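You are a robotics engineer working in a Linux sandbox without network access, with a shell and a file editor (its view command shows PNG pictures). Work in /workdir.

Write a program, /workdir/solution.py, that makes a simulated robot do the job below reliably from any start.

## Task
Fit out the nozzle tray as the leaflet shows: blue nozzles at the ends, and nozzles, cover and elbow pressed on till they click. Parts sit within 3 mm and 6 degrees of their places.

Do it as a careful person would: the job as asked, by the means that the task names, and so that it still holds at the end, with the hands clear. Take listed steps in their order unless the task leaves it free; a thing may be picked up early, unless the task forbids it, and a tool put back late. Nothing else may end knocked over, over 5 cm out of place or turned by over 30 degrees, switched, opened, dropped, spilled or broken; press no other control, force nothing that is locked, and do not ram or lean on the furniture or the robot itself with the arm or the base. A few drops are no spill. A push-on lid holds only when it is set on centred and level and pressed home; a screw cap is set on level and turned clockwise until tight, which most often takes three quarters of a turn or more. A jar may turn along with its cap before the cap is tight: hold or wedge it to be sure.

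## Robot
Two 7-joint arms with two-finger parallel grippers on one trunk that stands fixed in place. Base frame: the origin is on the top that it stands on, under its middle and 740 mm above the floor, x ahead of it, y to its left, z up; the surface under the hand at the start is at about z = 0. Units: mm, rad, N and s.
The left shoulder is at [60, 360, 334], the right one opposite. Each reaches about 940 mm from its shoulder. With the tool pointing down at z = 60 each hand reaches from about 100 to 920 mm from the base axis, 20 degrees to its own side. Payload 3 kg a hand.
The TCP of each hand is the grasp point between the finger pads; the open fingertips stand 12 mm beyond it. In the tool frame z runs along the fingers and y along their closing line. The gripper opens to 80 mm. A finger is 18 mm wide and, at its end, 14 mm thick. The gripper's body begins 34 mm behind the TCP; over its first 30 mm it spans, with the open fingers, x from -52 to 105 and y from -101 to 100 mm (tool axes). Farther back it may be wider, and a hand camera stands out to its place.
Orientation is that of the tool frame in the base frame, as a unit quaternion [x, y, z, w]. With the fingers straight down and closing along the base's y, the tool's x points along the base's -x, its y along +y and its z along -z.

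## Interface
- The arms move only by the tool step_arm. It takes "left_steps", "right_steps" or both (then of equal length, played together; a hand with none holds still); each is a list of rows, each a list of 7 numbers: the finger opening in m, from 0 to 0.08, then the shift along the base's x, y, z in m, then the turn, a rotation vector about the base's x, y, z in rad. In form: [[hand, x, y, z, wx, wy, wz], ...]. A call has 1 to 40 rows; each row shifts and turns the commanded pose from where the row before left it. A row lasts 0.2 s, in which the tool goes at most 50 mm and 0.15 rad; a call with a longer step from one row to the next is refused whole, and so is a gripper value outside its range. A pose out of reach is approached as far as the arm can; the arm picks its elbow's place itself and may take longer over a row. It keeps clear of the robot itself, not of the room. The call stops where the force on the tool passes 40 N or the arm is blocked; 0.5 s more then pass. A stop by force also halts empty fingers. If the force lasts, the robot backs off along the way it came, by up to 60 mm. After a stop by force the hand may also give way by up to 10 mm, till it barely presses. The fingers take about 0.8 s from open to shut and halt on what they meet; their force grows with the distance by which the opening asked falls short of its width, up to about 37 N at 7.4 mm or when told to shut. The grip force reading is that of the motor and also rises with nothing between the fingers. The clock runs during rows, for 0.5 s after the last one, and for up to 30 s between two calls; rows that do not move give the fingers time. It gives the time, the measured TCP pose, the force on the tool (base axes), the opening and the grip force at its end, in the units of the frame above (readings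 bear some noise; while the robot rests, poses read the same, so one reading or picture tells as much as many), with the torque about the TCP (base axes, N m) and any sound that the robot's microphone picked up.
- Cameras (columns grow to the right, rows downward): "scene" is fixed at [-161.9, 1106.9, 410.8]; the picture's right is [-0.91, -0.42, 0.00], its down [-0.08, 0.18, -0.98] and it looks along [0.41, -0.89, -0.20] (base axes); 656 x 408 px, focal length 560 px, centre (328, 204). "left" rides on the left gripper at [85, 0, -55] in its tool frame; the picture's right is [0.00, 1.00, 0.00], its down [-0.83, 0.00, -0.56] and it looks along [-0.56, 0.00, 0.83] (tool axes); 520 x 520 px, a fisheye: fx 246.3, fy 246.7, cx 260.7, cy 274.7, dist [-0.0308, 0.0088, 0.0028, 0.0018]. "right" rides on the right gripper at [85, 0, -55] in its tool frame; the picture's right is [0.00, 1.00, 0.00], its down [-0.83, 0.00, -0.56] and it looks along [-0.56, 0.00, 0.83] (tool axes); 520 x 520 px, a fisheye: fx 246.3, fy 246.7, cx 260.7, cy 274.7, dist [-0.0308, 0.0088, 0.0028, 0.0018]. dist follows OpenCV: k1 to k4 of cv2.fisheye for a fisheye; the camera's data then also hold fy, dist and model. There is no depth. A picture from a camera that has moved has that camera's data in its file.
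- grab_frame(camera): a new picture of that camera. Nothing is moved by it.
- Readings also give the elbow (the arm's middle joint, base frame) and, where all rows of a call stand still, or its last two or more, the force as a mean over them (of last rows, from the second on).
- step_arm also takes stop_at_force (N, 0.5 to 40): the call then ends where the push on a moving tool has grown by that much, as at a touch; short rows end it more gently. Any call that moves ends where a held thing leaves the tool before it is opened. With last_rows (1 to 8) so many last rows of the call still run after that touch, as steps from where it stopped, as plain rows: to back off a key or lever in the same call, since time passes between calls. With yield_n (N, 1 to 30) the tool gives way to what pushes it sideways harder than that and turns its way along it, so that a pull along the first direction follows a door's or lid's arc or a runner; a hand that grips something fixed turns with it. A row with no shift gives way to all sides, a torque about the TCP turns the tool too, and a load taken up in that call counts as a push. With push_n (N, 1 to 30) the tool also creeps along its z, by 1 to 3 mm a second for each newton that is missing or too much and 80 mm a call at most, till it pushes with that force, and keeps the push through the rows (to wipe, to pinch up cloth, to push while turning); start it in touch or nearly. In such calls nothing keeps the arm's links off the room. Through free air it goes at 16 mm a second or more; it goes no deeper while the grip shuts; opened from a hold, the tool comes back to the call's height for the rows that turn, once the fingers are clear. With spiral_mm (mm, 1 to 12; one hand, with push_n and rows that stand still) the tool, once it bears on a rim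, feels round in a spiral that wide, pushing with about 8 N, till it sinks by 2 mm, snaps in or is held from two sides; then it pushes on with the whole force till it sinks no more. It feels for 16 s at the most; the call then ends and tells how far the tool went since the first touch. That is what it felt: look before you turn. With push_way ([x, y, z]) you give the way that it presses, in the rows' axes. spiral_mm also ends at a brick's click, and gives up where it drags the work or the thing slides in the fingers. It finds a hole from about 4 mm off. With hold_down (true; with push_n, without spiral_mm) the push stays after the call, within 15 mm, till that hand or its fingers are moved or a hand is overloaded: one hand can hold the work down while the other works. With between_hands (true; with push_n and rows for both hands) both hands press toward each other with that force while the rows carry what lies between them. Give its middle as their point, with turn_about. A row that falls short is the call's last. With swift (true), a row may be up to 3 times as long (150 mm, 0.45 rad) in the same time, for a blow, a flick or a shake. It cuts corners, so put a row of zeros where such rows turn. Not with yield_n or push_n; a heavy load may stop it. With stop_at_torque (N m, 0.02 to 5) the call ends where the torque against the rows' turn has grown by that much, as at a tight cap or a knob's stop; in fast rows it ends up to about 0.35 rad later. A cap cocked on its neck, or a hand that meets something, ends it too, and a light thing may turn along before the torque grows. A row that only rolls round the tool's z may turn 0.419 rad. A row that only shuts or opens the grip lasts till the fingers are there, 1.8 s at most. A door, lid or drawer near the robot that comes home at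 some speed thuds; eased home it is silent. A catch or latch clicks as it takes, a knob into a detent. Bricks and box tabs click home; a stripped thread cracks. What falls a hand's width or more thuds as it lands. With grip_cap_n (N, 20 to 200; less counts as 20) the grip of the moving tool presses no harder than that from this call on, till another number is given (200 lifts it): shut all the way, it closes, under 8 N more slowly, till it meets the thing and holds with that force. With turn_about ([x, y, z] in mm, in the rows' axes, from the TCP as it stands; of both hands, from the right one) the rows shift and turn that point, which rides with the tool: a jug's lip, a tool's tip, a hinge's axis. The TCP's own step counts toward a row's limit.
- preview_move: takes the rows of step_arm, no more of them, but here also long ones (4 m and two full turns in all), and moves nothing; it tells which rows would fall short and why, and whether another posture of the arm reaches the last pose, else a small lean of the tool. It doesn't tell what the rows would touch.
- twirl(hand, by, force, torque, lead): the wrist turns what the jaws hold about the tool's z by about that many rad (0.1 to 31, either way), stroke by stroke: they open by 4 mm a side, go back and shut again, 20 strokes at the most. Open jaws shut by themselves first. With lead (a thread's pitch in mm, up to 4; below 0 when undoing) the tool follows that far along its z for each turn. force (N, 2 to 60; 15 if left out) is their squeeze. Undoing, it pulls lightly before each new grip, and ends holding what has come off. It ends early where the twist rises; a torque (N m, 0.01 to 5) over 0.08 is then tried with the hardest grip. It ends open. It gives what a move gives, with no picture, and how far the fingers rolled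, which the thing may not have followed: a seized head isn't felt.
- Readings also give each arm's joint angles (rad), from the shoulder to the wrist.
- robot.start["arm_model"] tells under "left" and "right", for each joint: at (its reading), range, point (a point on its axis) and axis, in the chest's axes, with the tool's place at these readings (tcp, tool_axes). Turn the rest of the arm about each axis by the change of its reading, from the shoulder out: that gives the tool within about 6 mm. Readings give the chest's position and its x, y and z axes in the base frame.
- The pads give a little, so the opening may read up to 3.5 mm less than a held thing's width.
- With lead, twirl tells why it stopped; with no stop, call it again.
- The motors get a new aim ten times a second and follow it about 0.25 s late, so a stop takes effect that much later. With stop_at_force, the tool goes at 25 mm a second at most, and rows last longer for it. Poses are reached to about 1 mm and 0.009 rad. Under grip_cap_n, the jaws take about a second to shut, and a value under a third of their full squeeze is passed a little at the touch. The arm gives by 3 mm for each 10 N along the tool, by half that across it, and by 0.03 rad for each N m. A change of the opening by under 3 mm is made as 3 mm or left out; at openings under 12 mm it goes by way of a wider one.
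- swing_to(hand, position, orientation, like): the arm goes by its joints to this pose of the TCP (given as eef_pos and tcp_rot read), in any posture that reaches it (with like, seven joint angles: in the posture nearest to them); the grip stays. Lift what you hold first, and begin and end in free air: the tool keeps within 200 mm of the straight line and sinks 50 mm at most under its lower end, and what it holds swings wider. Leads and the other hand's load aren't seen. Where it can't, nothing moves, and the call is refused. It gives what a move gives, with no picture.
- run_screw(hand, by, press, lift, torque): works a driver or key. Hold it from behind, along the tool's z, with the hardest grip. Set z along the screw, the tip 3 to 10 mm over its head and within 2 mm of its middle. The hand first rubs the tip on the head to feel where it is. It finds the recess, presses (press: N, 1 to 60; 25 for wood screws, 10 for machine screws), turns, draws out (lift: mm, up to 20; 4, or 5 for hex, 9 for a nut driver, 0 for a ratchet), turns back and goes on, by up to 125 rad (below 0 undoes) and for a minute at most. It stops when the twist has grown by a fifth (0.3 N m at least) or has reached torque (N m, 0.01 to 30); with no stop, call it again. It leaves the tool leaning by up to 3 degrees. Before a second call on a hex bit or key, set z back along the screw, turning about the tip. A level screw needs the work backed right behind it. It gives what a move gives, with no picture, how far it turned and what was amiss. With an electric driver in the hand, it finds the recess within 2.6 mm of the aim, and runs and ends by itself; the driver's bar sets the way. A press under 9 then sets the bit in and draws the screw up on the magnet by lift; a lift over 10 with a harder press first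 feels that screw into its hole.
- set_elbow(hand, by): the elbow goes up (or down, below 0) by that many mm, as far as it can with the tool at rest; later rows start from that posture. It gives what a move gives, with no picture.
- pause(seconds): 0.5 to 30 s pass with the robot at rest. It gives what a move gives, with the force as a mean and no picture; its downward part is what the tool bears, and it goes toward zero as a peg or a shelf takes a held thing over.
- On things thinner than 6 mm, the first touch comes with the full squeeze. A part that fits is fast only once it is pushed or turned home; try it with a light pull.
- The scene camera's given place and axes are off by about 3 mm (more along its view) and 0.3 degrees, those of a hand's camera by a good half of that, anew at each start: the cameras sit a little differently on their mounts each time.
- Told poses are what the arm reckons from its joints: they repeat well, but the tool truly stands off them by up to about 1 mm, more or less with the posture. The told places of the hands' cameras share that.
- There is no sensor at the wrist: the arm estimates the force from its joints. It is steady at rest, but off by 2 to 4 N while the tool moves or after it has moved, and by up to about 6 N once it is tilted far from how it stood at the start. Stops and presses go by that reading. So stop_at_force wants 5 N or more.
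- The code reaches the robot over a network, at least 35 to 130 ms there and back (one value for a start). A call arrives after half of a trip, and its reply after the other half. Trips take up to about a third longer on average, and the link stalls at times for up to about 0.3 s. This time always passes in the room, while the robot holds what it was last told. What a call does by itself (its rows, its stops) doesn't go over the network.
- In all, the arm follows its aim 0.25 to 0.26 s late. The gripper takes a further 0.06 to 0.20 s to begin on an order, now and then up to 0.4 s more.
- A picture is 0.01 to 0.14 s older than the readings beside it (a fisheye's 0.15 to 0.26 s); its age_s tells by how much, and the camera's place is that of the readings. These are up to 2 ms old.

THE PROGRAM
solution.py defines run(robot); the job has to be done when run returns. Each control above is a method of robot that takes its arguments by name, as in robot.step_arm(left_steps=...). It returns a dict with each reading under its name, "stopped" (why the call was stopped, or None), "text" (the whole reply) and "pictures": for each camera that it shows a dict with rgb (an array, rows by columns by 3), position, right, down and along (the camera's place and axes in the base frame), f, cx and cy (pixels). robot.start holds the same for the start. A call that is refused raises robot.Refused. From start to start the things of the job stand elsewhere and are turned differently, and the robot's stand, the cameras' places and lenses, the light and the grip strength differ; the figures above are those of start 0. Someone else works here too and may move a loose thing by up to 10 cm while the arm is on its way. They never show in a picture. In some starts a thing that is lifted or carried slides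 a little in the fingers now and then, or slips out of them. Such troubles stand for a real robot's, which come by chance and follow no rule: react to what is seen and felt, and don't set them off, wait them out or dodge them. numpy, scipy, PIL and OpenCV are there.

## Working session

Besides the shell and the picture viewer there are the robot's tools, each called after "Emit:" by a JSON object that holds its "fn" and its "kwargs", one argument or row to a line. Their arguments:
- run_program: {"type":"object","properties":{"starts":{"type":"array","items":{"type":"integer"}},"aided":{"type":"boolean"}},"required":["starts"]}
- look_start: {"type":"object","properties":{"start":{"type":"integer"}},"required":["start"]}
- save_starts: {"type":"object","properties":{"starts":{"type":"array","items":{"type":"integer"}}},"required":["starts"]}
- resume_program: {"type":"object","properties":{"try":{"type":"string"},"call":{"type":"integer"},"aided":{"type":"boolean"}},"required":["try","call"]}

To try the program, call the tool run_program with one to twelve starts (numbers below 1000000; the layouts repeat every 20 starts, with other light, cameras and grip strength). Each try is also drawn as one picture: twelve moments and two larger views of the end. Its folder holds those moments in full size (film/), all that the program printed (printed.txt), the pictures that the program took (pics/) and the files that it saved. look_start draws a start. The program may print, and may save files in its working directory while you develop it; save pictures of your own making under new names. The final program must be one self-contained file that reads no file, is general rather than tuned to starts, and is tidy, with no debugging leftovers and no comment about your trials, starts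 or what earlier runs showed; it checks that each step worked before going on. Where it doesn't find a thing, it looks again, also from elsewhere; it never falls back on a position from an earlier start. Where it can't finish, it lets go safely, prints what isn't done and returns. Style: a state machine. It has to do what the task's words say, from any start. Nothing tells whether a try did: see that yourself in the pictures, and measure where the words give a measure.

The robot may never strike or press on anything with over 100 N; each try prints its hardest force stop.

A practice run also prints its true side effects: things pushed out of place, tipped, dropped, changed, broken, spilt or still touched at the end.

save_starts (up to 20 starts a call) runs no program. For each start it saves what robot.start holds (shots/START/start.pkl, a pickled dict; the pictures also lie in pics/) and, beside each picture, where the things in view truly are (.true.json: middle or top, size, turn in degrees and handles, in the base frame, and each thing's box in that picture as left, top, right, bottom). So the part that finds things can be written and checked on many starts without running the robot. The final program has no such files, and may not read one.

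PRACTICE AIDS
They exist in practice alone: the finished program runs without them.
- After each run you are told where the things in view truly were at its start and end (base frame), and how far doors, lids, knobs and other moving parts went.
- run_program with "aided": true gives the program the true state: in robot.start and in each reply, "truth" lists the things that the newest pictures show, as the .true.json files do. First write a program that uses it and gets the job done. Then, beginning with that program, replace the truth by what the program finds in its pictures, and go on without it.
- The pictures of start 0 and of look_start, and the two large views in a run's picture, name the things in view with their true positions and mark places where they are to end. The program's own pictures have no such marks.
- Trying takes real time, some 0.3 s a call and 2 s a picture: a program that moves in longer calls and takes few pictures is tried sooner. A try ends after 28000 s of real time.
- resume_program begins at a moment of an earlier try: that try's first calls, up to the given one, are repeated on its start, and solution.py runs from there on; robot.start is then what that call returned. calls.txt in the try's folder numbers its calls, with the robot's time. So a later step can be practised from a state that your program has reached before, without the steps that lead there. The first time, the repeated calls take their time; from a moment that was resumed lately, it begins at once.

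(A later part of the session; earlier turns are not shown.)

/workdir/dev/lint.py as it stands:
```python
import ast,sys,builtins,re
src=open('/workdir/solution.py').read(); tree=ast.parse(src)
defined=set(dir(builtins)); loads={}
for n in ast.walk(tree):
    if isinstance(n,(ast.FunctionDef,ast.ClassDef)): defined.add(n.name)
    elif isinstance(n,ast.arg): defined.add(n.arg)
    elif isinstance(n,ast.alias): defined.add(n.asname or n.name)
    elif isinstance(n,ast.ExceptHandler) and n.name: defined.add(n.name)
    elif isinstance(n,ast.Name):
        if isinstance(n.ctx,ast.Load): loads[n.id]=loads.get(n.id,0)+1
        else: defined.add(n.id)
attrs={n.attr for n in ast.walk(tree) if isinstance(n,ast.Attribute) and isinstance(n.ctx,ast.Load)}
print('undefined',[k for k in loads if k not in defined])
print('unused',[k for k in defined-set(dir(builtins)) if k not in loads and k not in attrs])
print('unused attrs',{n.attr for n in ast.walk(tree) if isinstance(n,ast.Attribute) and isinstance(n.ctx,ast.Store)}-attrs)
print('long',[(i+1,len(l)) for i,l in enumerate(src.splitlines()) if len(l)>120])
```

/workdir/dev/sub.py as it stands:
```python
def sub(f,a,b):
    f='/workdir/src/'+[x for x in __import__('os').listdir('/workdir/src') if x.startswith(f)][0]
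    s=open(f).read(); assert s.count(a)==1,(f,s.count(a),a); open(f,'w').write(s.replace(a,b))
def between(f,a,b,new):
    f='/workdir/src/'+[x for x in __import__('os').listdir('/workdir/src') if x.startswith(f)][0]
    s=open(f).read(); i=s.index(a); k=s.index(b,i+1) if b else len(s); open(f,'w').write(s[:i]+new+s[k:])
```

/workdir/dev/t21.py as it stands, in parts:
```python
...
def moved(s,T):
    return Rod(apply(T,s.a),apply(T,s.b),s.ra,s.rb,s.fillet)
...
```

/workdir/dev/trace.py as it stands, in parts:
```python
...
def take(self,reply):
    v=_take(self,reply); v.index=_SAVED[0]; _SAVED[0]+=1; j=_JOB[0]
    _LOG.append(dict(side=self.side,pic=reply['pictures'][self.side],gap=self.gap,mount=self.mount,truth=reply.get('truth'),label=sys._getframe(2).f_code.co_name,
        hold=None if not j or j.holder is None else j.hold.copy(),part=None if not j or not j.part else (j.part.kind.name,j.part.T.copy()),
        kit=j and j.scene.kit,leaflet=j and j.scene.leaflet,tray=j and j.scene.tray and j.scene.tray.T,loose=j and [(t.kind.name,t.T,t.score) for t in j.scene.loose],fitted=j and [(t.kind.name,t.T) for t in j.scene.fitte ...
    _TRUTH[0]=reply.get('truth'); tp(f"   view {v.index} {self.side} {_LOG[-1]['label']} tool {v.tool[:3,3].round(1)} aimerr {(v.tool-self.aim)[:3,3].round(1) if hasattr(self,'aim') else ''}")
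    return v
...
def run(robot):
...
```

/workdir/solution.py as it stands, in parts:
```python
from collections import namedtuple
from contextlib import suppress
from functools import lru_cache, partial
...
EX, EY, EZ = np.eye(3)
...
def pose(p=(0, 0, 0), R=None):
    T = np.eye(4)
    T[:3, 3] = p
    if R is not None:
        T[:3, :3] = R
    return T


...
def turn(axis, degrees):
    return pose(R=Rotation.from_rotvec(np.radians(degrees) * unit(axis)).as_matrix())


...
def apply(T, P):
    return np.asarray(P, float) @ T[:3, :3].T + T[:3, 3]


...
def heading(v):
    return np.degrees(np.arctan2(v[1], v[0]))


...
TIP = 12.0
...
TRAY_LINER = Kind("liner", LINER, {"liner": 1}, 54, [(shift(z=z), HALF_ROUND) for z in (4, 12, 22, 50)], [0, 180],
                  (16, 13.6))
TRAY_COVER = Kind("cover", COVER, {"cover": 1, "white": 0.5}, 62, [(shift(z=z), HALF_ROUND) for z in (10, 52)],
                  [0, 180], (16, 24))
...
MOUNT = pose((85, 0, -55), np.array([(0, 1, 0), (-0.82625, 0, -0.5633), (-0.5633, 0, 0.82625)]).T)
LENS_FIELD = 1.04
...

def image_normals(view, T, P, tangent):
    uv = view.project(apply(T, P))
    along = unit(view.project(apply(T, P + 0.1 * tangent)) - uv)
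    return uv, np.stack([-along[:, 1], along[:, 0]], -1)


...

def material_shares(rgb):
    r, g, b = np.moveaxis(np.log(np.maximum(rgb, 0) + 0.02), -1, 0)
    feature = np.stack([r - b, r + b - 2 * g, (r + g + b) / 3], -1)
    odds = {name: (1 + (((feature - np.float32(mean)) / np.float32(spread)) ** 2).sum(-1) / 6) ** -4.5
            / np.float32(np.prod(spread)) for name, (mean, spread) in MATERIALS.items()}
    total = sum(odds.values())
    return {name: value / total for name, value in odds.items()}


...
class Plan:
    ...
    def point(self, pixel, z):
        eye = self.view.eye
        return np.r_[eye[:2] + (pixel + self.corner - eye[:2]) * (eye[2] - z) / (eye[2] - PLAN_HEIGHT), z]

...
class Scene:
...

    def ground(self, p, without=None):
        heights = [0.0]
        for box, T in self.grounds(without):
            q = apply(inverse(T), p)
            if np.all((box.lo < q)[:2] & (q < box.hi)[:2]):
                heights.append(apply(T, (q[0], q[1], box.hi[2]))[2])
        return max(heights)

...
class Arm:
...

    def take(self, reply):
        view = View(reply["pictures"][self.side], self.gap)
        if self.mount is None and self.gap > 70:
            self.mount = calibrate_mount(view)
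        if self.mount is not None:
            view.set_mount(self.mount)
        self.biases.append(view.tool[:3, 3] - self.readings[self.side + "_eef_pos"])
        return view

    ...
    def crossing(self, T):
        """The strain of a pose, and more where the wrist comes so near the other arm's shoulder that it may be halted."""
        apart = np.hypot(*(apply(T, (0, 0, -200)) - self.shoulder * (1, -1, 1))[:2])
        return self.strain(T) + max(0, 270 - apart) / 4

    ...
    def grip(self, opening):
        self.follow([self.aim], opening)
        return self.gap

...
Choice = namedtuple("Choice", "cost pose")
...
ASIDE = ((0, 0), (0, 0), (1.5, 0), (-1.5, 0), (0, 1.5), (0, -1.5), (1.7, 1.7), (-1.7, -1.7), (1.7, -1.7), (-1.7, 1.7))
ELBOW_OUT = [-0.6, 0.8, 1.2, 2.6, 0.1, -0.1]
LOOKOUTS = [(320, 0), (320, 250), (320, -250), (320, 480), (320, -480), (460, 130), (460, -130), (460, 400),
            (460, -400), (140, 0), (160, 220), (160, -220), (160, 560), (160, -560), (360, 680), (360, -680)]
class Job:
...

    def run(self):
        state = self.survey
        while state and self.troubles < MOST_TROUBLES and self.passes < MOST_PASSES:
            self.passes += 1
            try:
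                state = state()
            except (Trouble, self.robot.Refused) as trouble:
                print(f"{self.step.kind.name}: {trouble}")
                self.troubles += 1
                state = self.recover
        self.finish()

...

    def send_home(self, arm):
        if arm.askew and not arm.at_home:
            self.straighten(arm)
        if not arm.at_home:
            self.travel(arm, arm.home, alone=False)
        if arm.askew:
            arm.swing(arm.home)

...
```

View /workdir/v/a.png

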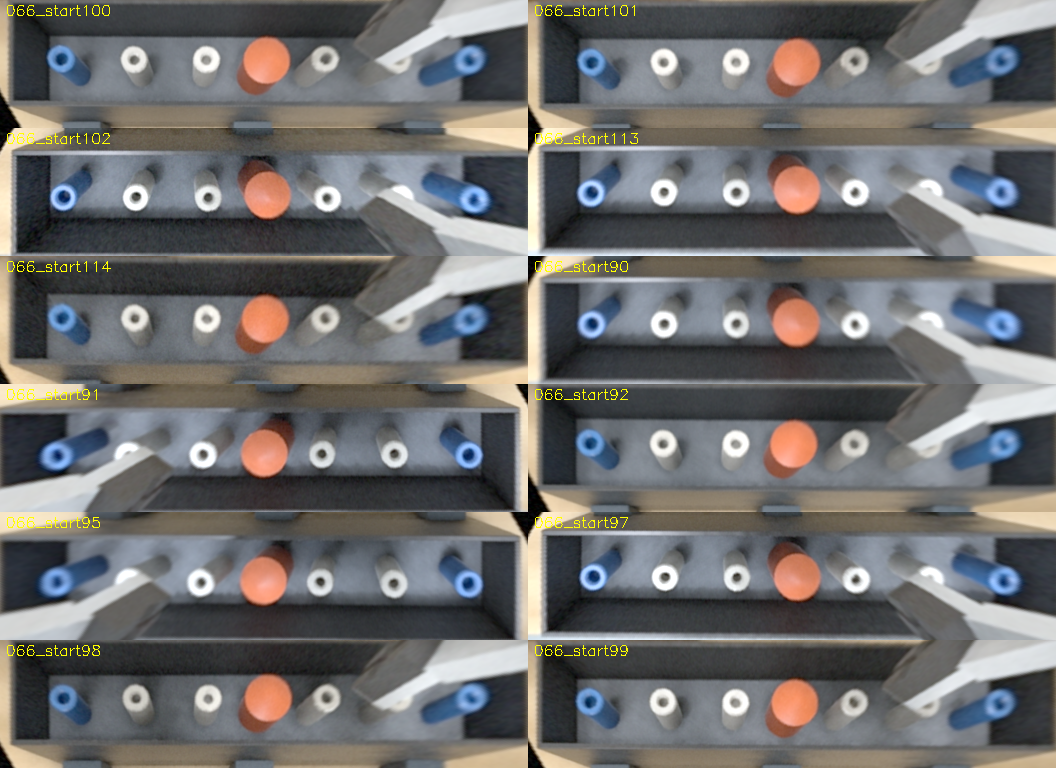

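View /workdir/v/leaf.png

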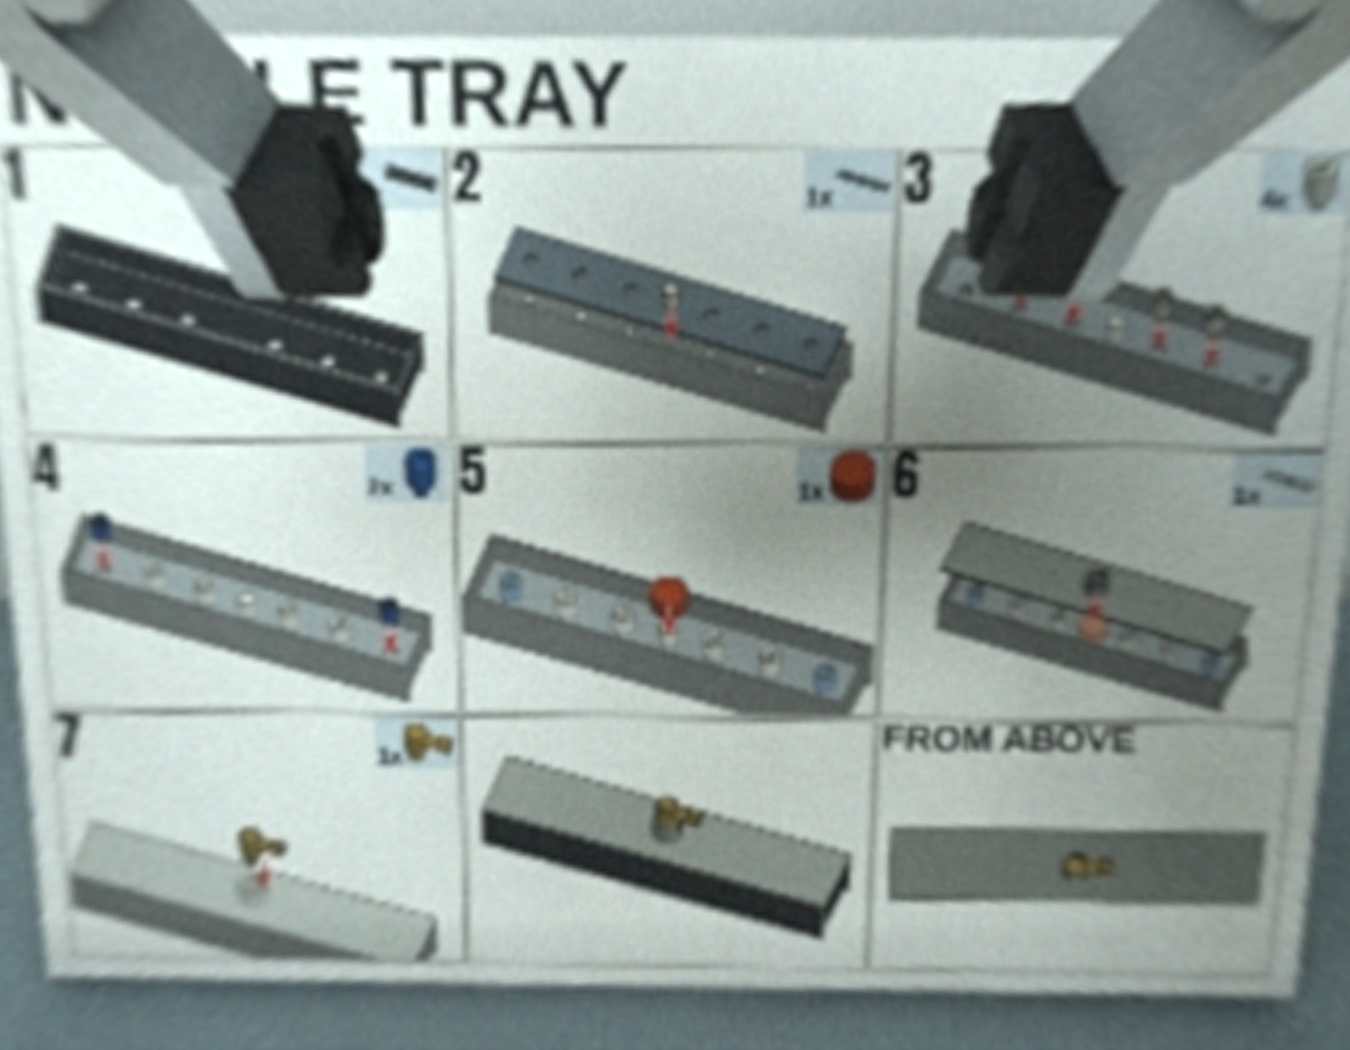

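View /workdir/v/leaf9.png

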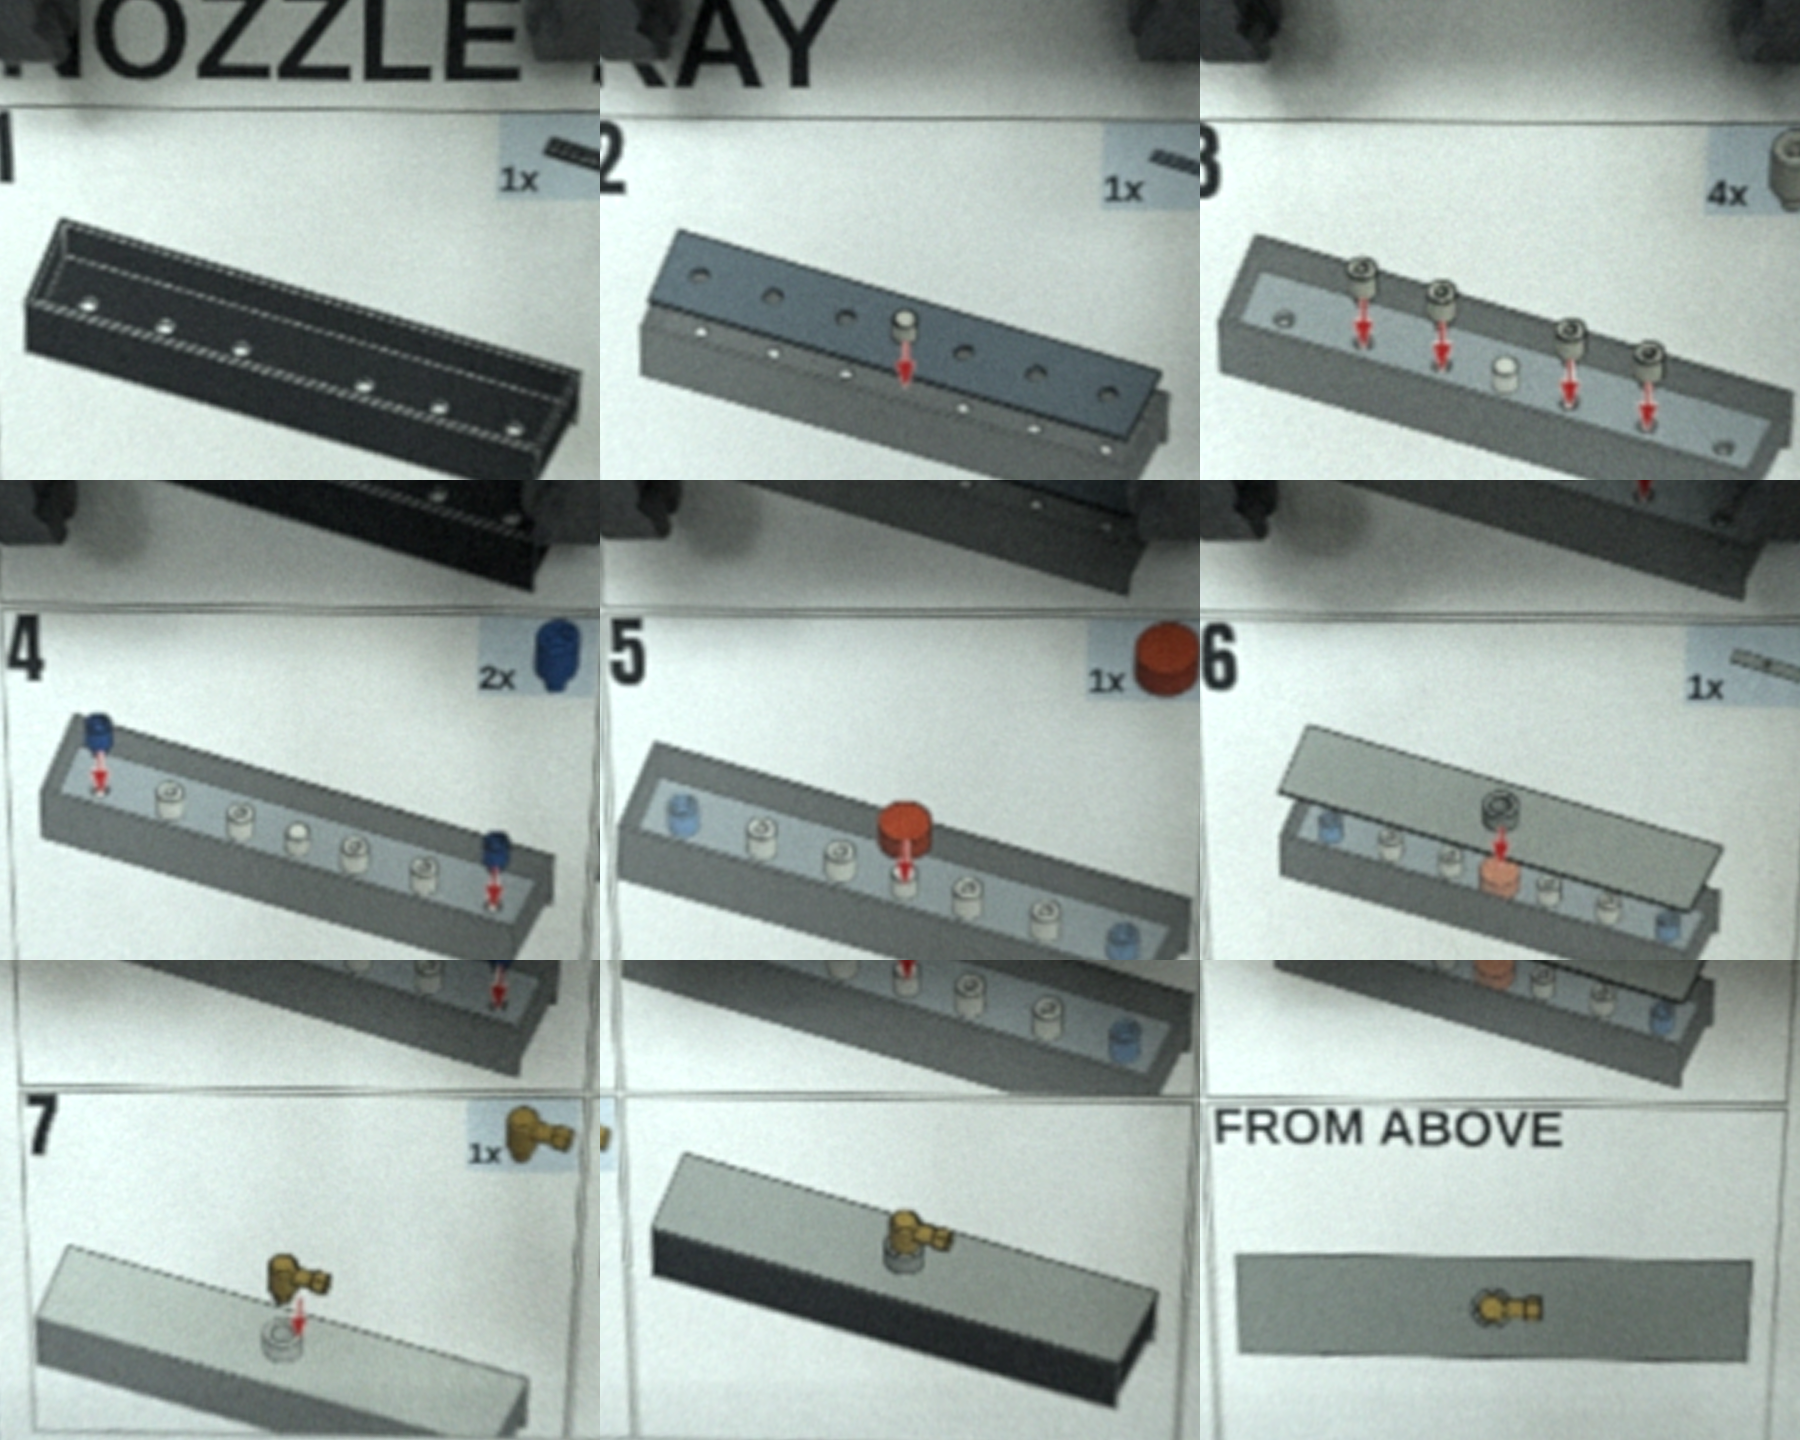

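```bash
cd /workdir; awk 'length>120{print FILENAME":"FNR": "$0}' src/*.py; cat dev/build.sh; python - <<'E'
import ast,glob
src=''.join(open(f).read() for f in sorted(glob.glob('/workdir/src/*.py')))
t=ast.parse(src)
for n in t.body:
    if isinstance(n,ast.FunctionDef) and not ast.get_docstring(n) and len(n.body)>2: print('fn',n.name,len(n.body))
    if isinstance(n,ast.ClassDef):
        for m in n.body:
            if isinstance(m,ast.FunctionDef) and not ast.get_docstring(m) and m.end_lineno-m.lineno>4: print(n.name,m.name,m.end_lineno-m.lineno)
E
```

```text
src/30_camera.py:12:     return (ray @ MOUNT[:3, 2] > np.cos(LENS_FIELD - 0.04)) & (ray[..., 0] * (TIP - eye[2]) > ray[..., 2] * (12 - eye[0]))
src/50_arm.py:99:         """The strain of a pose, and more where the wrist comes so near the other arm's shoulder that it may be halted."""
src/50_arm.py:158:         """Follow a path, maybe in light touch with something, and rest at its end; if out of reach, go back along it."""
src/55_plan.py:197:             choices.append(Choice(abs(z - heights[0]) / 20 + abs(turned) / 45 + abs(60 - back) / 30 + arm.crossing(T), T))
src/60_job.py:10: WAYS_IN = {TRAY_LINER: ((-2.5, -3.4, -4, 1.5, 25), (-2.5, -3.4, 5, 1.5, 25), (1.6, -3.4, 5, 1.5, 25), (1.6, -3.4, 14, 1.5, 25),
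src/60_job.py:12:            TRAY_COVER: ((-2.5, -2.5, -4, 1.2, 6), (-2.5, -2.5, 4.5, 1.2, 6), (1.2, 1, 4.5, 1.2, 6), (1.2, 1, 4.5, 0, 0))}
src/60_job.py:334:         tool = pose(apply(moved, self.grip.tool[:3, 3])) @ turn(EZ, heading(moved[:3, 0])) @ pose(R=self.grip.tool[:3, :3])
src/60_job.py:461:         """Work in a part that is tight, or that sticks on the rim, by turning it to and fro; it may turn in the grip."""
#!/bin/bash
# usage: build.sh [extra files...]  -> solution.py
cd /workdir; cat src/*.py "$@" > solution.py; python -m py_compile solution.py
fn pose 4
Rod distance 11
Rod edges 11
Group outline 7
fn fingers 3
Kind __init__ 5
View __init__ 14
View project 6
fn image_normals 3
fn material_shares 5
Plan __init__ 7
Plan silhouette 5
Scene ground 6
Arm __init__ 7
Arm take 7
Job __init__ 6
Job begin_step 6
Job run 10
Job send_home 6
```

```bash
cd /workdir; cat > /tmp/ed.py <<'E'
from sub import *
sub('10_','''from collections import namedtuple
''','''"""Fits out the nozzle tray in the leaflet's order: liner, white nozzles, blue nozzles, cone, cover, elbow.

The hand cameras find each part by its colour and measure it by fitting the edges of its model to the pictures.
A lying part is stood up by passing it from hand to hand. Each part is measured in the hand and over its seat,
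pressed home, and looked at again before the next one is fetched. The state machine is class Job, at the end.
"""
from collections import namedtuple
''')
sub('30_','''    return (ray @ MOUNT[:3, 2] > np.cos(LENS_FIELD - 0.04)) & (ray[..., 0] * (TIP - eye[2]) > ray[..., 2] * (12 - eye[0]))
''','''    before_fingers = ray[..., 0] * (TIP - eye[2]) > ray[..., 2] * (12 - eye[0])
    return before_fingers & (ray @ MOUNT[:3, 2] > np.cos(LENS_FIELD - 0.04))
''')
sub('50_','''"""The strain of a pose, and more where the wrist comes so near the other arm's shoulder that it may be halted."""''',
 '''"""The strain of a pose, and more where the wrist comes so near the other shoulder that it may be halted."""''')
sub('50_','''"""Follow a path, maybe in light touch with something, and rest at its end; if out of reach, go back along it."""''',
 '''"""Follow a path, maybe in light touch with something, and rest at its end; if out of reach, go back."""''')
sub('55_','''            choices.append(Choice(abs(z - heights[0]) / 20 + abs(turned) / 45 + abs(60 - back) / 30 + arm.crossing(T), T))
''','''            cost = abs(z - heights[0]) / 20 + abs(turned) / 45 + abs(60 - back) / 30
            choices.append(Choice(cost + arm.crossing(T), T))
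''')
between('60_','WAYS_IN = {','ASIDE = ','''WAYS_IN = {
    TRAY_LINER: ((-2.5, -3.4, -4, 1.5, 25), (-2.5, -3.4, 5, 1.5, 25), (1.6, -3.4, 5, 1.5, 25), (1.6, -3.4, 14, 1.5, 25),
                 (0, -3.4, 26, 0, 25), (0, -1.4, 26, 0, 13), (0, 0, 25, 0, 0)),
    TRAY_COVER: ((-2.5, -2.5, -4, 1.2, 6), (-2.5, -2.5, 4.5, 1.2, 6), (1.2, 1, 4.5, 1.2, 6), (1.2, 1, 4.5, 0, 0)),
}
# Where a part is aimed beside its measured seat after each miss.
''')
sub('60_','''ELBOW_OUT = [''','''# The first six joint angles of an arm that takes a part over: with its elbow out, the hand can lean far inward.
ELBOW_OUT = [''')
sub('60_','''LOOKOUTS = [(320''','''# Points of the table that are looked at in turn while something is missing.
LOOKOUTS = [(320''')
sub('60_','''        tool = pose(apply(moved, self.grip.tool[:3, 3])) @ turn(EZ, heading(moved[:3, 0])) @ pose(R=self.grip.tool[:3, :3])
''','''        turned = turn(EZ, heading(moved[:3, 0])) @ self.grip.tool
        tool = pose(apply(moved, self.grip.tool[:3, 3]), turned[:3, :3])
''')
sub('60_','''"""Work in a part that is tight, or that sticks on the rim, by turning it to and fro; it may turn in the grip."""''',
 '''"""Work in a part that is tight, or that sticks on the rim, by turning it to and fro."""''')
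sub('60_','''    def send_home(self, arm):
''','''    def send_home(self, arm):
        """Park an arm high at its own side, in the plain posture."""
''')
sub('60_','''    def run(self):
        state =''','''    def run(self):
        """Run the states till the job is done, a part cannot be found, or one step has failed too often."""
        state =''')
sub('50_','''    def take(self, reply):
''','''    def take(self, reply):
        """The view of this hand's camera in a reply; the first clear one also calibrates the camera's mount."""
''')
sub('47_','''    def ground(self, p, without=None):
''','''    def ground(self, p, without=None):
        """The height of the highest such face at a point."""
''')
sub('45_','''def material_shares(rgb):
''','''def material_shares(rgb):
    """For each material, how likely it is that each pixel shows it."""
''')
sub('40_','''def image_normals(view, T, P, tangent):
''','''def image_normals(view, T, P, tangent):
    """Where an outline's points lie in the picture, and the directions across the outline there."""
''')
E
cd dev; PYTHONPATH=.:$PYTHONPATH python /tmp/ed.py; cd ..; dev/build.sh; python dev/lint.py; grep -n "#" solution.py | grep -v "^[0-9]*:# ---"; dev/build.sh dev/trace.py
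```

```text
undefined []
unused ['_', '__init__']
unused attrs set()
long []
324:# The kit's frame lies on the table under the tray's middle; x runs along the tray to the robot's right.
349:# Each part has its origin on its axis, in the face by which it bears on its seat or, for the plates, in the top face.
424:# The leaflet's steps: the part, what holds it, its seat there, how deep it goes in, how near its seat it has
425:# surely passed the last rim, whether it clicks, and how far the hand may lean and still open there.
639:# Mean and spread of each material in log(r / b), log(r b / g g) and log brightness, after white balance.
1000:# A swing by the joints may stray far from its line; from this height the hand clears the leaflet wherever it goes.
1449:# The way of a plate's lowest corner: along and across the tray, under its rim, and the plate's pitch and roll.
1455:# Where a part is aimed beside its measured seat after each miss.
1457:# The first six joint angles of an arm that takes a part over: with its elbow out, the hand can lean far inward.
1459:# Points of the table that are looked at in turn while something is missing.
1496:    # ---- helpers
1656:    # ---- states: finding
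1735:    # ---- states: taking
1835:            # It has caught the giver's pads: it takes a little less of the part.
1863:    # ---- states: fitting
1995:    # ---- states: troubles and the end
```

```bash
cd /workdir; for s in 98 102; do grep -n -B7 -A3 "passed\|40 N\|overload" runs/066_start$s/trace.txt | cut -c1-200 | head -30; echo; done; grep -h " F \[" runs/066_start98/trace.txt runs/066_start102/trace.txt | grep -v "changed by as much" | awk '{s=$0; sub(/.*gap [0-9.]+ /,"",s); if (length(s)>12) print}' | cut -c1-220
```

```text
219-   grip right  at [248.7 -74.4  53.7] goal [249.  -74.2  53.3] F [-1.2, 0.4, 0.7] gap 19.7   
220-   joints right [249. -74.  77.] yaw 145 lean 0 [ 0.2  0.1  0.7  2.9 -0.3  0.2 -1.4]
221-== press [white nozzle] t=330.9 call=128
222-   joints right [249. -74.  78.] yaw 145 lean 0 [ 0.2  0.1  0.7  2.9 -0.3  0.2 -1.4]
223-   feel right {'stop_at_force': 8} at [249.5 -74.   64.7] goal [248.9 -73.9  60.7] F [0.1, -0.4, 1.6] gap 0.0  the force on the tool changed by as much as was as 
224-   push right  at [249.4 -74.1  64.5] goal [248.9 -74.   62.7] F [-0.6, -0.5, 10.8] gap 0.0   
225-   push right  at [249.4 -73.9  64.1] goal [248.9 -74.   60.7] F [-2.8, -4.1, 18.3] gap 0.0   
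226:   push right  at [248.6 -74.8  64.1] goal [248.9 -74.   65. ] F [-0.9, -0.1, -0.2] gap 0.0  the force on the tool passed its limit at 40 N (th 
227-   joints right [249. -74.  78.] yaw 145 lean 0 [ 0.2  0.1  0.7  2.9 -0.3  0.2 -1.4]
228-== check_tray [white nozzle] t=340.0 call=134
229-   joints right [249. -74. 100.] yaw 145 lean 0 [ 0.1 -0.1  0.9  2.9  0.2  0.3 -1.7]

56-   feel left {'stop_at_force': 8} at [ 251.1 -110.2   62.2] goal [ 250.4 -109.4   58. ] F [1.9, 0.9, 0.9] gap 0.0  the force on the tool changed by as much as was as 
57-   push left  at [ 251.1 -110.2   62.1] goal [ 250.4 -109.4   60.2] F [1.3, 3.1, 5.9] gap 0.0   
58-   push left  at [ 251.1 -110.3   62. ] goal [ 250.4 -109.4   58.2] F [0.5, 5.2, 10.9] gap 0.0   
59-   push left  at [ 251.  -110.3   62. ] goal [ 250.4 -109.4   56.2] F [-0.7, 7.3, 16.3] gap 0.0   
60-   push left  at [ 251.1 -110.3   62. ] goal [ 250.4 -109.4   54.2] F [-1.2, 9.4, 21.5] gap 0.0   
61-   push left  at [ 251.1 -110.3   62. ] goal [ 250.4 -109.4   52.2] F [-2.1, 11.3, 26.3] gap 0.0   
62-   push left  at [ 251.1 -110.3   61.9] goal [ 250.4 -109.4   50.2] F [-2.8, 13.3, 31.6] gap 0.0   
63:   push left  at [ 251.  -110.4   62.2] goal [ 250.4 -109.4   48.2] F [2.5, -0.2, -0.2] gap 0.0  the force on the tool passed its limit at 41 N (th 
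64-   push left  at [ 251.  -110.4   62.1] goal [ 251.  -110.4   62.2] F [2.1, -0.1, 0.6] gap 0.0   
65-   push left  at [ 251.  -110.4   62.1] goal [ 251.  -110.4   60.2] F [1.5, 1.8, 5.1] gap 0.0   
66-   push left  at [ 251.1 -110.6   62.1] goal [ 251.  -110.4   58.2] F [0.8, 3.5, 10.1] gap 0.0   

   push right  at [248.6 -74.8  64.1] goal [248.9 -74.   65. ] F [-0.9, -0.1, -0.2] gap 0.0  the force on the tool passed its limit at 40 N (th 
   push left  at [ 251.  -110.4   62.2] goal [ 250.4 -109.4   48.2] F [2.5, -0.2, -0.2] gap 0.0  the force on the tool passed its limit at 41 N (th 
```

Emit:
{"fn": "run_program", "kwargs": {
  "starts": [103,104,105,106,107,108,109,116,127,128,129,136]
}}

```text
start 103: the program ran to its end; ended at 1040 s after 455 calls; force stops 0; side effects: none; picture: runs/067_start103/film.png
truly, at the start (base frame, mm): tray liner middle [440.0, 80.0, 30.0], turned -90.0 degrees; splash cone middle [330.0, -259.0, 23.0], turned -105.0 degrees; white drip nozzle middle [367.0, 232.0, 20.0], turned -21.0 degrees; white drip nozzle middle [340.0, 112.0, 28.0], turned -90.0 degrees; blue drip nozzle middle [340.0, 156.0, 28.0], turned -90.0 degrees; white drip nozzle middle [367.0, 69.0, 20.0], turned 160.0 degrees; white drip nozzle middle [340.0, -20.0, 28.0], turned -90.0 degrees; blue drip nozzle middle [340.0, 24.0, 28.0], turned -90.0 degrees; tray cover middle [468.0, -248.0, 25.0], turned -87.0 degrees; feed elbow middle [390.0, -420.0, 20.0], turned -85.0 degrees; tray leaflet middle [623.0, -105.0, 133.0], turned -89.0 degrees; tray kit board middle [335.0, -110.0, 16.0], turned -90.0 degrees
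truly, at the end (base frame, mm): tray cover middle [250.0, -111.0, 65.0], turned -90.0 degrees; feed elbow middle [250.0, -121.0, 83.0], turned -90.0 degrees
white nozzle: the left arm was halted: stopped in row 6 (left hand): the held thing left the tool; the commanded pose is now the measured one
white nozzle: the right arm was halted: stopped in row 11 (right hand): the held thing left the tool; the commanded pose is now the measured one
The tray is fitted out.

start 104: the program ran to its end; ended at 978 s after 466 calls; force stops 0; side effects: none; picture: runs/067_start104/film.png
truly, at the start (base frame, mm): tray liner middle [440.0, 80.0, 30.0], turned -90.0 degrees; splash cone middle [344.0, -275.0, 23.0], turned -73.0 degrees; white drip nozzle middle [318.0, 254.0, 20.0], turned 25.0 degrees; white drip nozzle middle [370.0, 121.0, 20.0], turned 78.0 degrees; blue drip nozzle middle [340.0, 156.0, 28.0], turned -90.0 degrees; white drip nozzle middle [385.0, 89.0, 20.0], turned -6.0 degrees; white drip nozzle middle [331.0, -63.0, 20.0], turned 86.0 degrees; blue drip nozzle middle [340.0, 24.0, 28.0], turned -90.0 degrees; tray cover middle [442.0, -246.0, 25.0], turned -94.0 degrees; feed elbow middle [373.0, -333.0, 20.0], turned -71.0 degrees; tray leaflet middle [612.0, -103.0, 133.0], turned -90.0 degrees; tray kit board middle [335.0, -110.0, 16.0], turned -90.0 degrees; nozzle tray middle [250.0, -110.0, 35.0], turned -90.0 degrees
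truly, at the end (base frame, mm): tray cover middle [250.0, -110.0, 65.0], turned -90.0 degrees; feed elbow middle [250.0, -120.0, 83.0], turned -90.0 degrees
The tray is fitted out.

start 105: the program ran to its end; ended at 1318 s after 582 calls; force stops 0; side effects: none; picture: runs/067_start105/film.png
truly, at the start (base frame, mm): tray liner middle [440.0, 80.0, 30.0], turned -90.0 degrees; splash cone middle [375.0, -191.0, 23.0], turned 151.0 degrees; white drip nozzle middle [340.0, 200.0, 28.0], turned -90.0 degrees; white drip nozzle middle [340.0, 112.0, 28.0], turned -90.0 degrees; blue drip nozzle middle [311.0, 153.0, 20.0], turned -114.0 degrees; white drip nozzle middle [377.0, 56.0, 20.0], turned 145.0 degrees; white drip nozzle middle [366.0, -45.0, 20.0], turned -143.0 degrees; blue drip nozzle middle [381.0, -5.0, 20.0], turned -73.0 degrees; tray cover middle [440.0, -300.0, 25.0], turned -90.0 degrees; feed elbow middle [362.0, -434.0, 20.0], turned -114.0 degrees; tray leaflet middle [622.0, -52.0, 133.0], turned -93.0 degrees
truly, at the end (base frame, mm): tray cover middle [251.0, -111.0, 65.0], turned -90.0 degrees; feed elbow middle [251.0, -121.0, 83.0], turned -90.0 degrees
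blue nozzle: the left arm was halted: stopped in row 6 (left hand): the held thing left the tool; the commanded pose is now the measured one
elbow: the left arm was halted: stopped in row 7 (left hand): the held thing left the tool; the commanded pose is now the measured one
elbow: the left arm was halted: stopped in row 7 (left hand): the held thing left the tool; the commanded pose is now the measured one
The tray is fitted out.

start 106: the program ran to its end; ended at 1089 s after 470 calls; force stops 0; side effects: none; picture: runs/067_start106/film.png
truly, at the start (base frame, mm): tray liner middle [440.0, 180.0, 30.0], turned -90.0 degrees; splash cone middle [347.0, -31.0, 23.0], turned 52.0 degrees; white drip nozzle middle [375.0, 290.0, 20.0], turned 22.0 degrees; white drip nozzle middle [318.0, 212.0, 20.0], turned 91.0 degrees; blue drip nozzle middle [340.0, 256.0, 28.0], turned -90.0 degrees; white drip nozzle middle [391.0, 171.0, 20.0], turned 29.0 degrees; white drip nozzle middle [376.0, 99.0, 20.0], turned -149.0 degrees; blue drip nozzle middle [340.0, 124.0, 28.0], turned -90.0 degrees; tray cover middle [440.0, -200.0, 25.0], turned -90.0 degrees; feed elbow middle [348.0, -272.0, 20.0], turned 68.0 degrees; tray leaflet middle [616.0, 10.0, 133.0], turned -92.0 degrees; tray kit board middle [335.0, -10.0, 16.0], turned -90.0 degrees; nozzle tray middle [250.0, -10.0, 35.0], turned -90.0 degrees
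truly, at the end (base frame, mm): tray cover middle [251.0, -10.0, 65.0], turned -90.0 degrees; feed elbow middle [250.0, -20.0, 83.0], turned -91.0 degrees
The tray is fitted out.

start 107: the program ran to its end; ended at 1477 s after 577 calls; force stops 0; side effects: none; picture: runs/067_start107/film.png
truly, at the start (base frame, mm): tray liner middle [440.0, 80.0, 30.0], turned -90.0 degrees; splash cone middle [381.0, -78.0, 23.0], turned 85.0 degrees; white drip nozzle middle [270.0, 377.0, 8.0], turned -42.0 degrees; white drip nozzle middle [310.0, 133.0, 20.0], turned 96.0 degrees; blue drip nozzle middle [385.0, 167.0, 20.0], turned 31.0 degrees; white drip nozzle middle [386.0, 40.0, 20.0], turned 169.0 degrees; white drip nozzle middle [364.0, -22.0, 20.0], turned 7.0 degrees; blue drip nozzle middle [364.0, 10.0, 20.0], turned 147.0 degrees; tray cover middle [464.0, -300.0, 25.0], turned -94.0 degrees; feed elbow middle [326.0, -376.0, 20.0], turned 81.0 degrees; tray leaflet middle [626.0, -123.0, 133.0], turned -89.0 degrees; tray kit board middle [335.0, -110.0, 16.0], turned -90.0 degrees; nozzle tray middle [250.0, -110.0, 35.0], turned -90.0 degrees
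truly, at the end (base frame, mm): tray cover middle [251.0, -111.0, 65.0], turned -90.0 degrees; feed elbow middle [250.0, -121.0, 83.0], turned -90.0 degrees
white nozzle: the right arm was halted: stopped in row 7 (right hand): the held thing left the tool; the commanded pose is now the measured one
The tray is fitted out.

start 108: the program ran to its end; ended at 1001 s after 458 calls; force stops 0; side effects: none; picture: runs/067_start108/film.png
truly, at the start (base frame, mm): tray liner middle [440.0, 80.0, 30.0], turned -90.0 degrees; splash cone middle [383.0, -116.0, 23.0], turned 125.0 degrees; white drip nozzle middle [386.0, 304.0, 8.0], turned -48.0 degrees; white drip nozzle middle [381.0, 115.0, 20.0], turned 117.0 degrees; blue drip nozzle middle [340.0, 156.0, 28.0], turned -90.0 degrees; white drip nozzle middle [340.0, 68.0, 28.0], turned -90.0 degrees; white drip nozzle middle [340.0, -20.0, 28.0], turned -90.0 degrees; blue drip nozzle middle [380.0, 44.0, 20.0], turned -135.0 degrees; tray cover middle [440.0, -300.0, 25.0], turned -90.0 degrees; feed elbow middle [368.0, -325.0, 20.0], turned -82.0 degrees; tray leaflet middle [625.0, -105.0, 133.0], turned -89.0 degrees; tray kit board middle [335.0, -110.0, 16.0], turned -90.0 degrees
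truly, at the end (base frame, mm): tray cover middle [250.0, -110.0, 65.0], turned -90.0 degrees; feed elbow middle [250.0, -120.0, 83.0], turned -90.0 degrees
white nozzle: the right arm was halted: stopped in row 16 (right hand): the held thing left the tool; the commanded pose is now the measured one
The tray is fitted out.

start 109: the program ran to its end; ended at 1047 s after 449 calls; force stops 0; side effects: none; picture: runs/067_start109/film.png
truly, at the start (base frame, mm): tray liner middle [440.0, 180.0, 30.0], turned -90.0 degrees; splash cone middle [381.0, -1.0, 23.0], turned 32.0 degrees; white drip nozzle middle [363.0, 277.0, 20.0], turned 152.0 degrees; white drip nozzle middle [340.0, 212.0, 28.0], turned -90.0 degrees; blue drip nozzle middle [370.0, 243.0, 20.0], turned -44.0 degrees; white drip nozzle middle [340.0, 168.0, 28.0], turned -90.0 degrees; white drip nozzle middle [373.0, 92.0, 20.0], turned -81.0 degrees; blue drip nozzle middle [340.0, 124.0, 28.0], turned -90.0 degrees; tray cover middle [440.0, -200.0, 25.0], turned -90.0 degrees; feed elbow middle [365.0, -262.0, 20.0], turned -124.0 degrees; tray leaflet middle [621.0, -19.0, 133.0], turned -92.0 degrees; tray kit board middle [335.0, -10.0, 16.0], turned -90.0 degrees; nozzle tray middle [250.0, -10.0, 35.0], turned -90.0 degrees
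truly, at the end (base frame, mm): tray cover middle [251.0, -10.0, 65.0], turned -90.0 degrees; feed elbow middle [250.0, -20.0, 83.0], turned -91.0 degrees
The tray is fitted out.

start 116: the program ran to its end; ended at 1317 s after 534 calls; force stops 0; side effects: none; picture: runs/067_start116/film.png
truly, at the start (base frame, mm): tray liner middle [440.0, -20.0, 30.0], turned -90.0 degrees; splash cone middle [330.0, -410.0, 23.0], turned 2.0 degrees; white drip nozzle middle [340.0, 153.0, 20.0], turned 175.0 degrees; white drip nozzle middle [315.0, 60.0, 20.0], turned 49.0 degrees; blue drip nozzle middle [369.0, 97.0, 20.0], turned -11.0 degrees; white drip nozzle middle [377.0, -31.0, 20.0], turned -128.0 degrees; white drip nozzle middle [381.0, -108.0, 20.0], turned 130.0 degrees; blue drip nozzle middle [340.0, -76.0, 28.0], turned -90.0 degrees; tray cover middle [440.0, -400.0, 25.0], turned -90.0 degrees; feed elbow middle [348.0, -490.0, 20.0], turned 142.0 degrees; tray leaflet middle [626.0, -249.0, 133.0], turned -90.0 degrees; tray kit board middle [335.0, -210.0, 16.0], turned -90.0 degrees
truly, at the end (base frame, mm): tray cover middle [251.0, -211.0, 65.0], turned -90.0 degrees; feed elbow middle [251.0, -221.0, 83.0], turned -90.0 degrees
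cover: the right arm was halted: stopped in row 4 (right hand): the held thing left the tool; the commanded pose is now the measured one
The tray is fitted out.

start 127: the program ran to its end; ended at 1430 s after 571 calls; force stops 0; side effects: none; picture: runs/067_start127/film.png
truly, at the start (base frame, mm): tray liner middle [440.0, 80.0, 30.0], turned -90.0 degrees; splash cone middle [381.0, -78.0, 23.0], turned 85.0 degrees; white drip nozzle middle [270.0, 377.0, 8.0], turned -42.0 degrees; white drip nozzle middle [310.0, 133.0, 20.0], turned 96.0 degrees; blue drip nozzle middle [385.0, 168.0, 20.0], turned 31.0 degrees; white drip nozzle middle [386.0, 40.0, 20.0], turned 169.0 degrees; white drip nozzle middle [364.0, -22.0, 20.0], turned 7.0 degrees; blue drip nozzle middle [364.0, 10.0, 20.0], turned 147.0 degrees; tray cover middle [464.0, -300.0, 25.0], turned -94.0 degrees; feed elbow middle [326.0, -376.0, 20.0], turned 81.0 degrees; tray leaflet middle [626.0, -123.0, 133.0], turned -89.0 degrees; tray kit board middle [335.0, -110.0, 16.0], turned -90.0 degrees
truly, at the end (base frame, mm): tray cover middle [250.0, -110.0, 65.0], turned -90.0 degrees; feed elbow middle [250.0, -120.0, 83.0], turned -90.0 degrees
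elbow: the left arm was halted: stopped in row 5 (left hand): the held thing left the tool; the commanded pose is now the measured one
The tray is fitted out.

start 128: the program ran to its end; ended at 955 s after 468 calls; force stops 0; side effects: none; picture: runs/067_start128/film.png
truly, at the start (base frame, mm): tray liner middle [440.0, 80.0, 30.0], turned -90.0 degrees; splash cone middle [383.0, -116.0, 23.0], turned 125.0 degrees; white drip nozzle middle [386.0, 304.0, 8.0], turned -48.0 degrees; white drip nozzle middle [381.0, 115.0, 20.0], turned 117.0 degrees; blue drip nozzle middle [340.0, 156.0, 28.0], turned -90.0 degrees; white drip nozzle middle [340.0, 68.0, 28.0], turned -90.0 degrees; white drip nozzle middle [340.0, -20.0, 28.0], turned -90.0 degrees; blue drip nozzle middle [380.0, 44.0, 20.0], turned -135.0 degrees; tray cover middle [440.0, -300.0, 25.0], turned -90.0 degrees; feed elbow middle [368.0, -325.0, 20.0], turned -82.0 degrees; tray leaflet middle [625.0, -105.0, 133.0], turned -89.0 degrees
truly, at the end (base frame, mm): tray cover middle [250.0, -110.0, 65.0], turned -90.0 degrees; feed elbow middle [250.0, -120.0, 83.0], turned -90.0 degrees
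white nozzle: the left arm was halted: stopped in row 6 (left hand): the held thing left the tool; the commanded pose is now the measured one
white nozzle: the left arm was halted: stopped in row 4 (left hand): the held thing left the tool; the commanded pose is now the measured one
The tray is fitted out.

start 129: the program ran to its end; ended at 1074 s after 452 calls; force stops 0; side effects: none; picture: runs/067_start129/film.png
truly, at the start (base frame, mm): tray liner middle [440.0, 180.0, 30.0], turned -90.0 degrees; splash cone middle [381.0, -1.0, 23.0], turned 32.0 degrees; white drip nozzle middle [363.0, 277.0, 20.0], turned 152.0 degrees; white drip nozzle middle [340.0, 212.0, 28.0], turned -90.0 degrees; blue drip nozzle middle [370.0, 243.0, 20.0], turned -44.0 degrees; white drip nozzle middle [340.0, 168.0, 28.0], turned -90.0 degrees; white drip nozzle middle [373.0, 92.0, 20.0], turned -81.0 degrees; blue drip nozzle middle [340.0, 124.0, 28.0], turned -90.0 degrees; tray cover middle [440.0, -200.0, 25.0], turned -90.0 degrees; feed elbow middle [365.0, -262.0, 20.0], turned -124.0 degrees; tray leaflet middle [621.0, -19.0, 133.0], turned -92.0 degrees; tray kit board middle [335.0, -10.0, 16.0], turned -90.0 degrees; nozzle tray middle [250.0, -10.0, 35.0], turned -90.0 degrees
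truly, at the end (base frame, mm): tray cover middle [250.0, -10.0, 65.0], turned -90.0 degrees; feed elbow middle [250.0, -20.0, 83.0], turned -90.0 degrees
The tray is fitted out.

start 136: the program ran to its end; ended at 1123 s after 535 calls; force stops 0; side effects: none; picture: runs/067_start136/film.png
truly, at the start (base frame, mm): tray liner middle [440.0, -20.0, 30.0], turned -90.0 degrees; splash cone middle [330.0, -410.0, 23.0], turned 2.0 degrees; white drip nozzle middle [340.0, 154.0, 20.0], turned 175.0 degrees; white drip nozzle middle [315.0, 60.0, 20.0], turned 49.0 degrees; blue drip nozzle middle [369.0, 97.0, 20.0], turned -11.0 degrees; white drip nozzle middle [377.0, -31.0, 20.0], turned -128.0 degrees; white drip nozzle middle [381.0, -107.0, 20.0], turned 130.0 degrees; blue drip nozzle middle [340.0, -76.0, 28.0], turned -90.0 degrees; tray cover middle [440.0, -400.0, 25.0], turned -90.0 degrees; feed elbow middle [348.0, -489.0, 20.0], turned 142.0 degrees; tray leaflet middle [626.0, -249.0, 133.0], turned -90.0 degrees; tray kit board middle [335.0, -210.0, 16.0], turned -90.0 degrees; nozzle tray middle [250.0, -210.0, 35.0], turned -90.0 degrees
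truly, at the end (base frame, mm): tray cover middle [251.0, -211.0, 65.0], turned -90.0 degrees; feed elbow middle [251.0, -221.0, 83.0], turned -90.0 degrees
The tray is fitted out.
```

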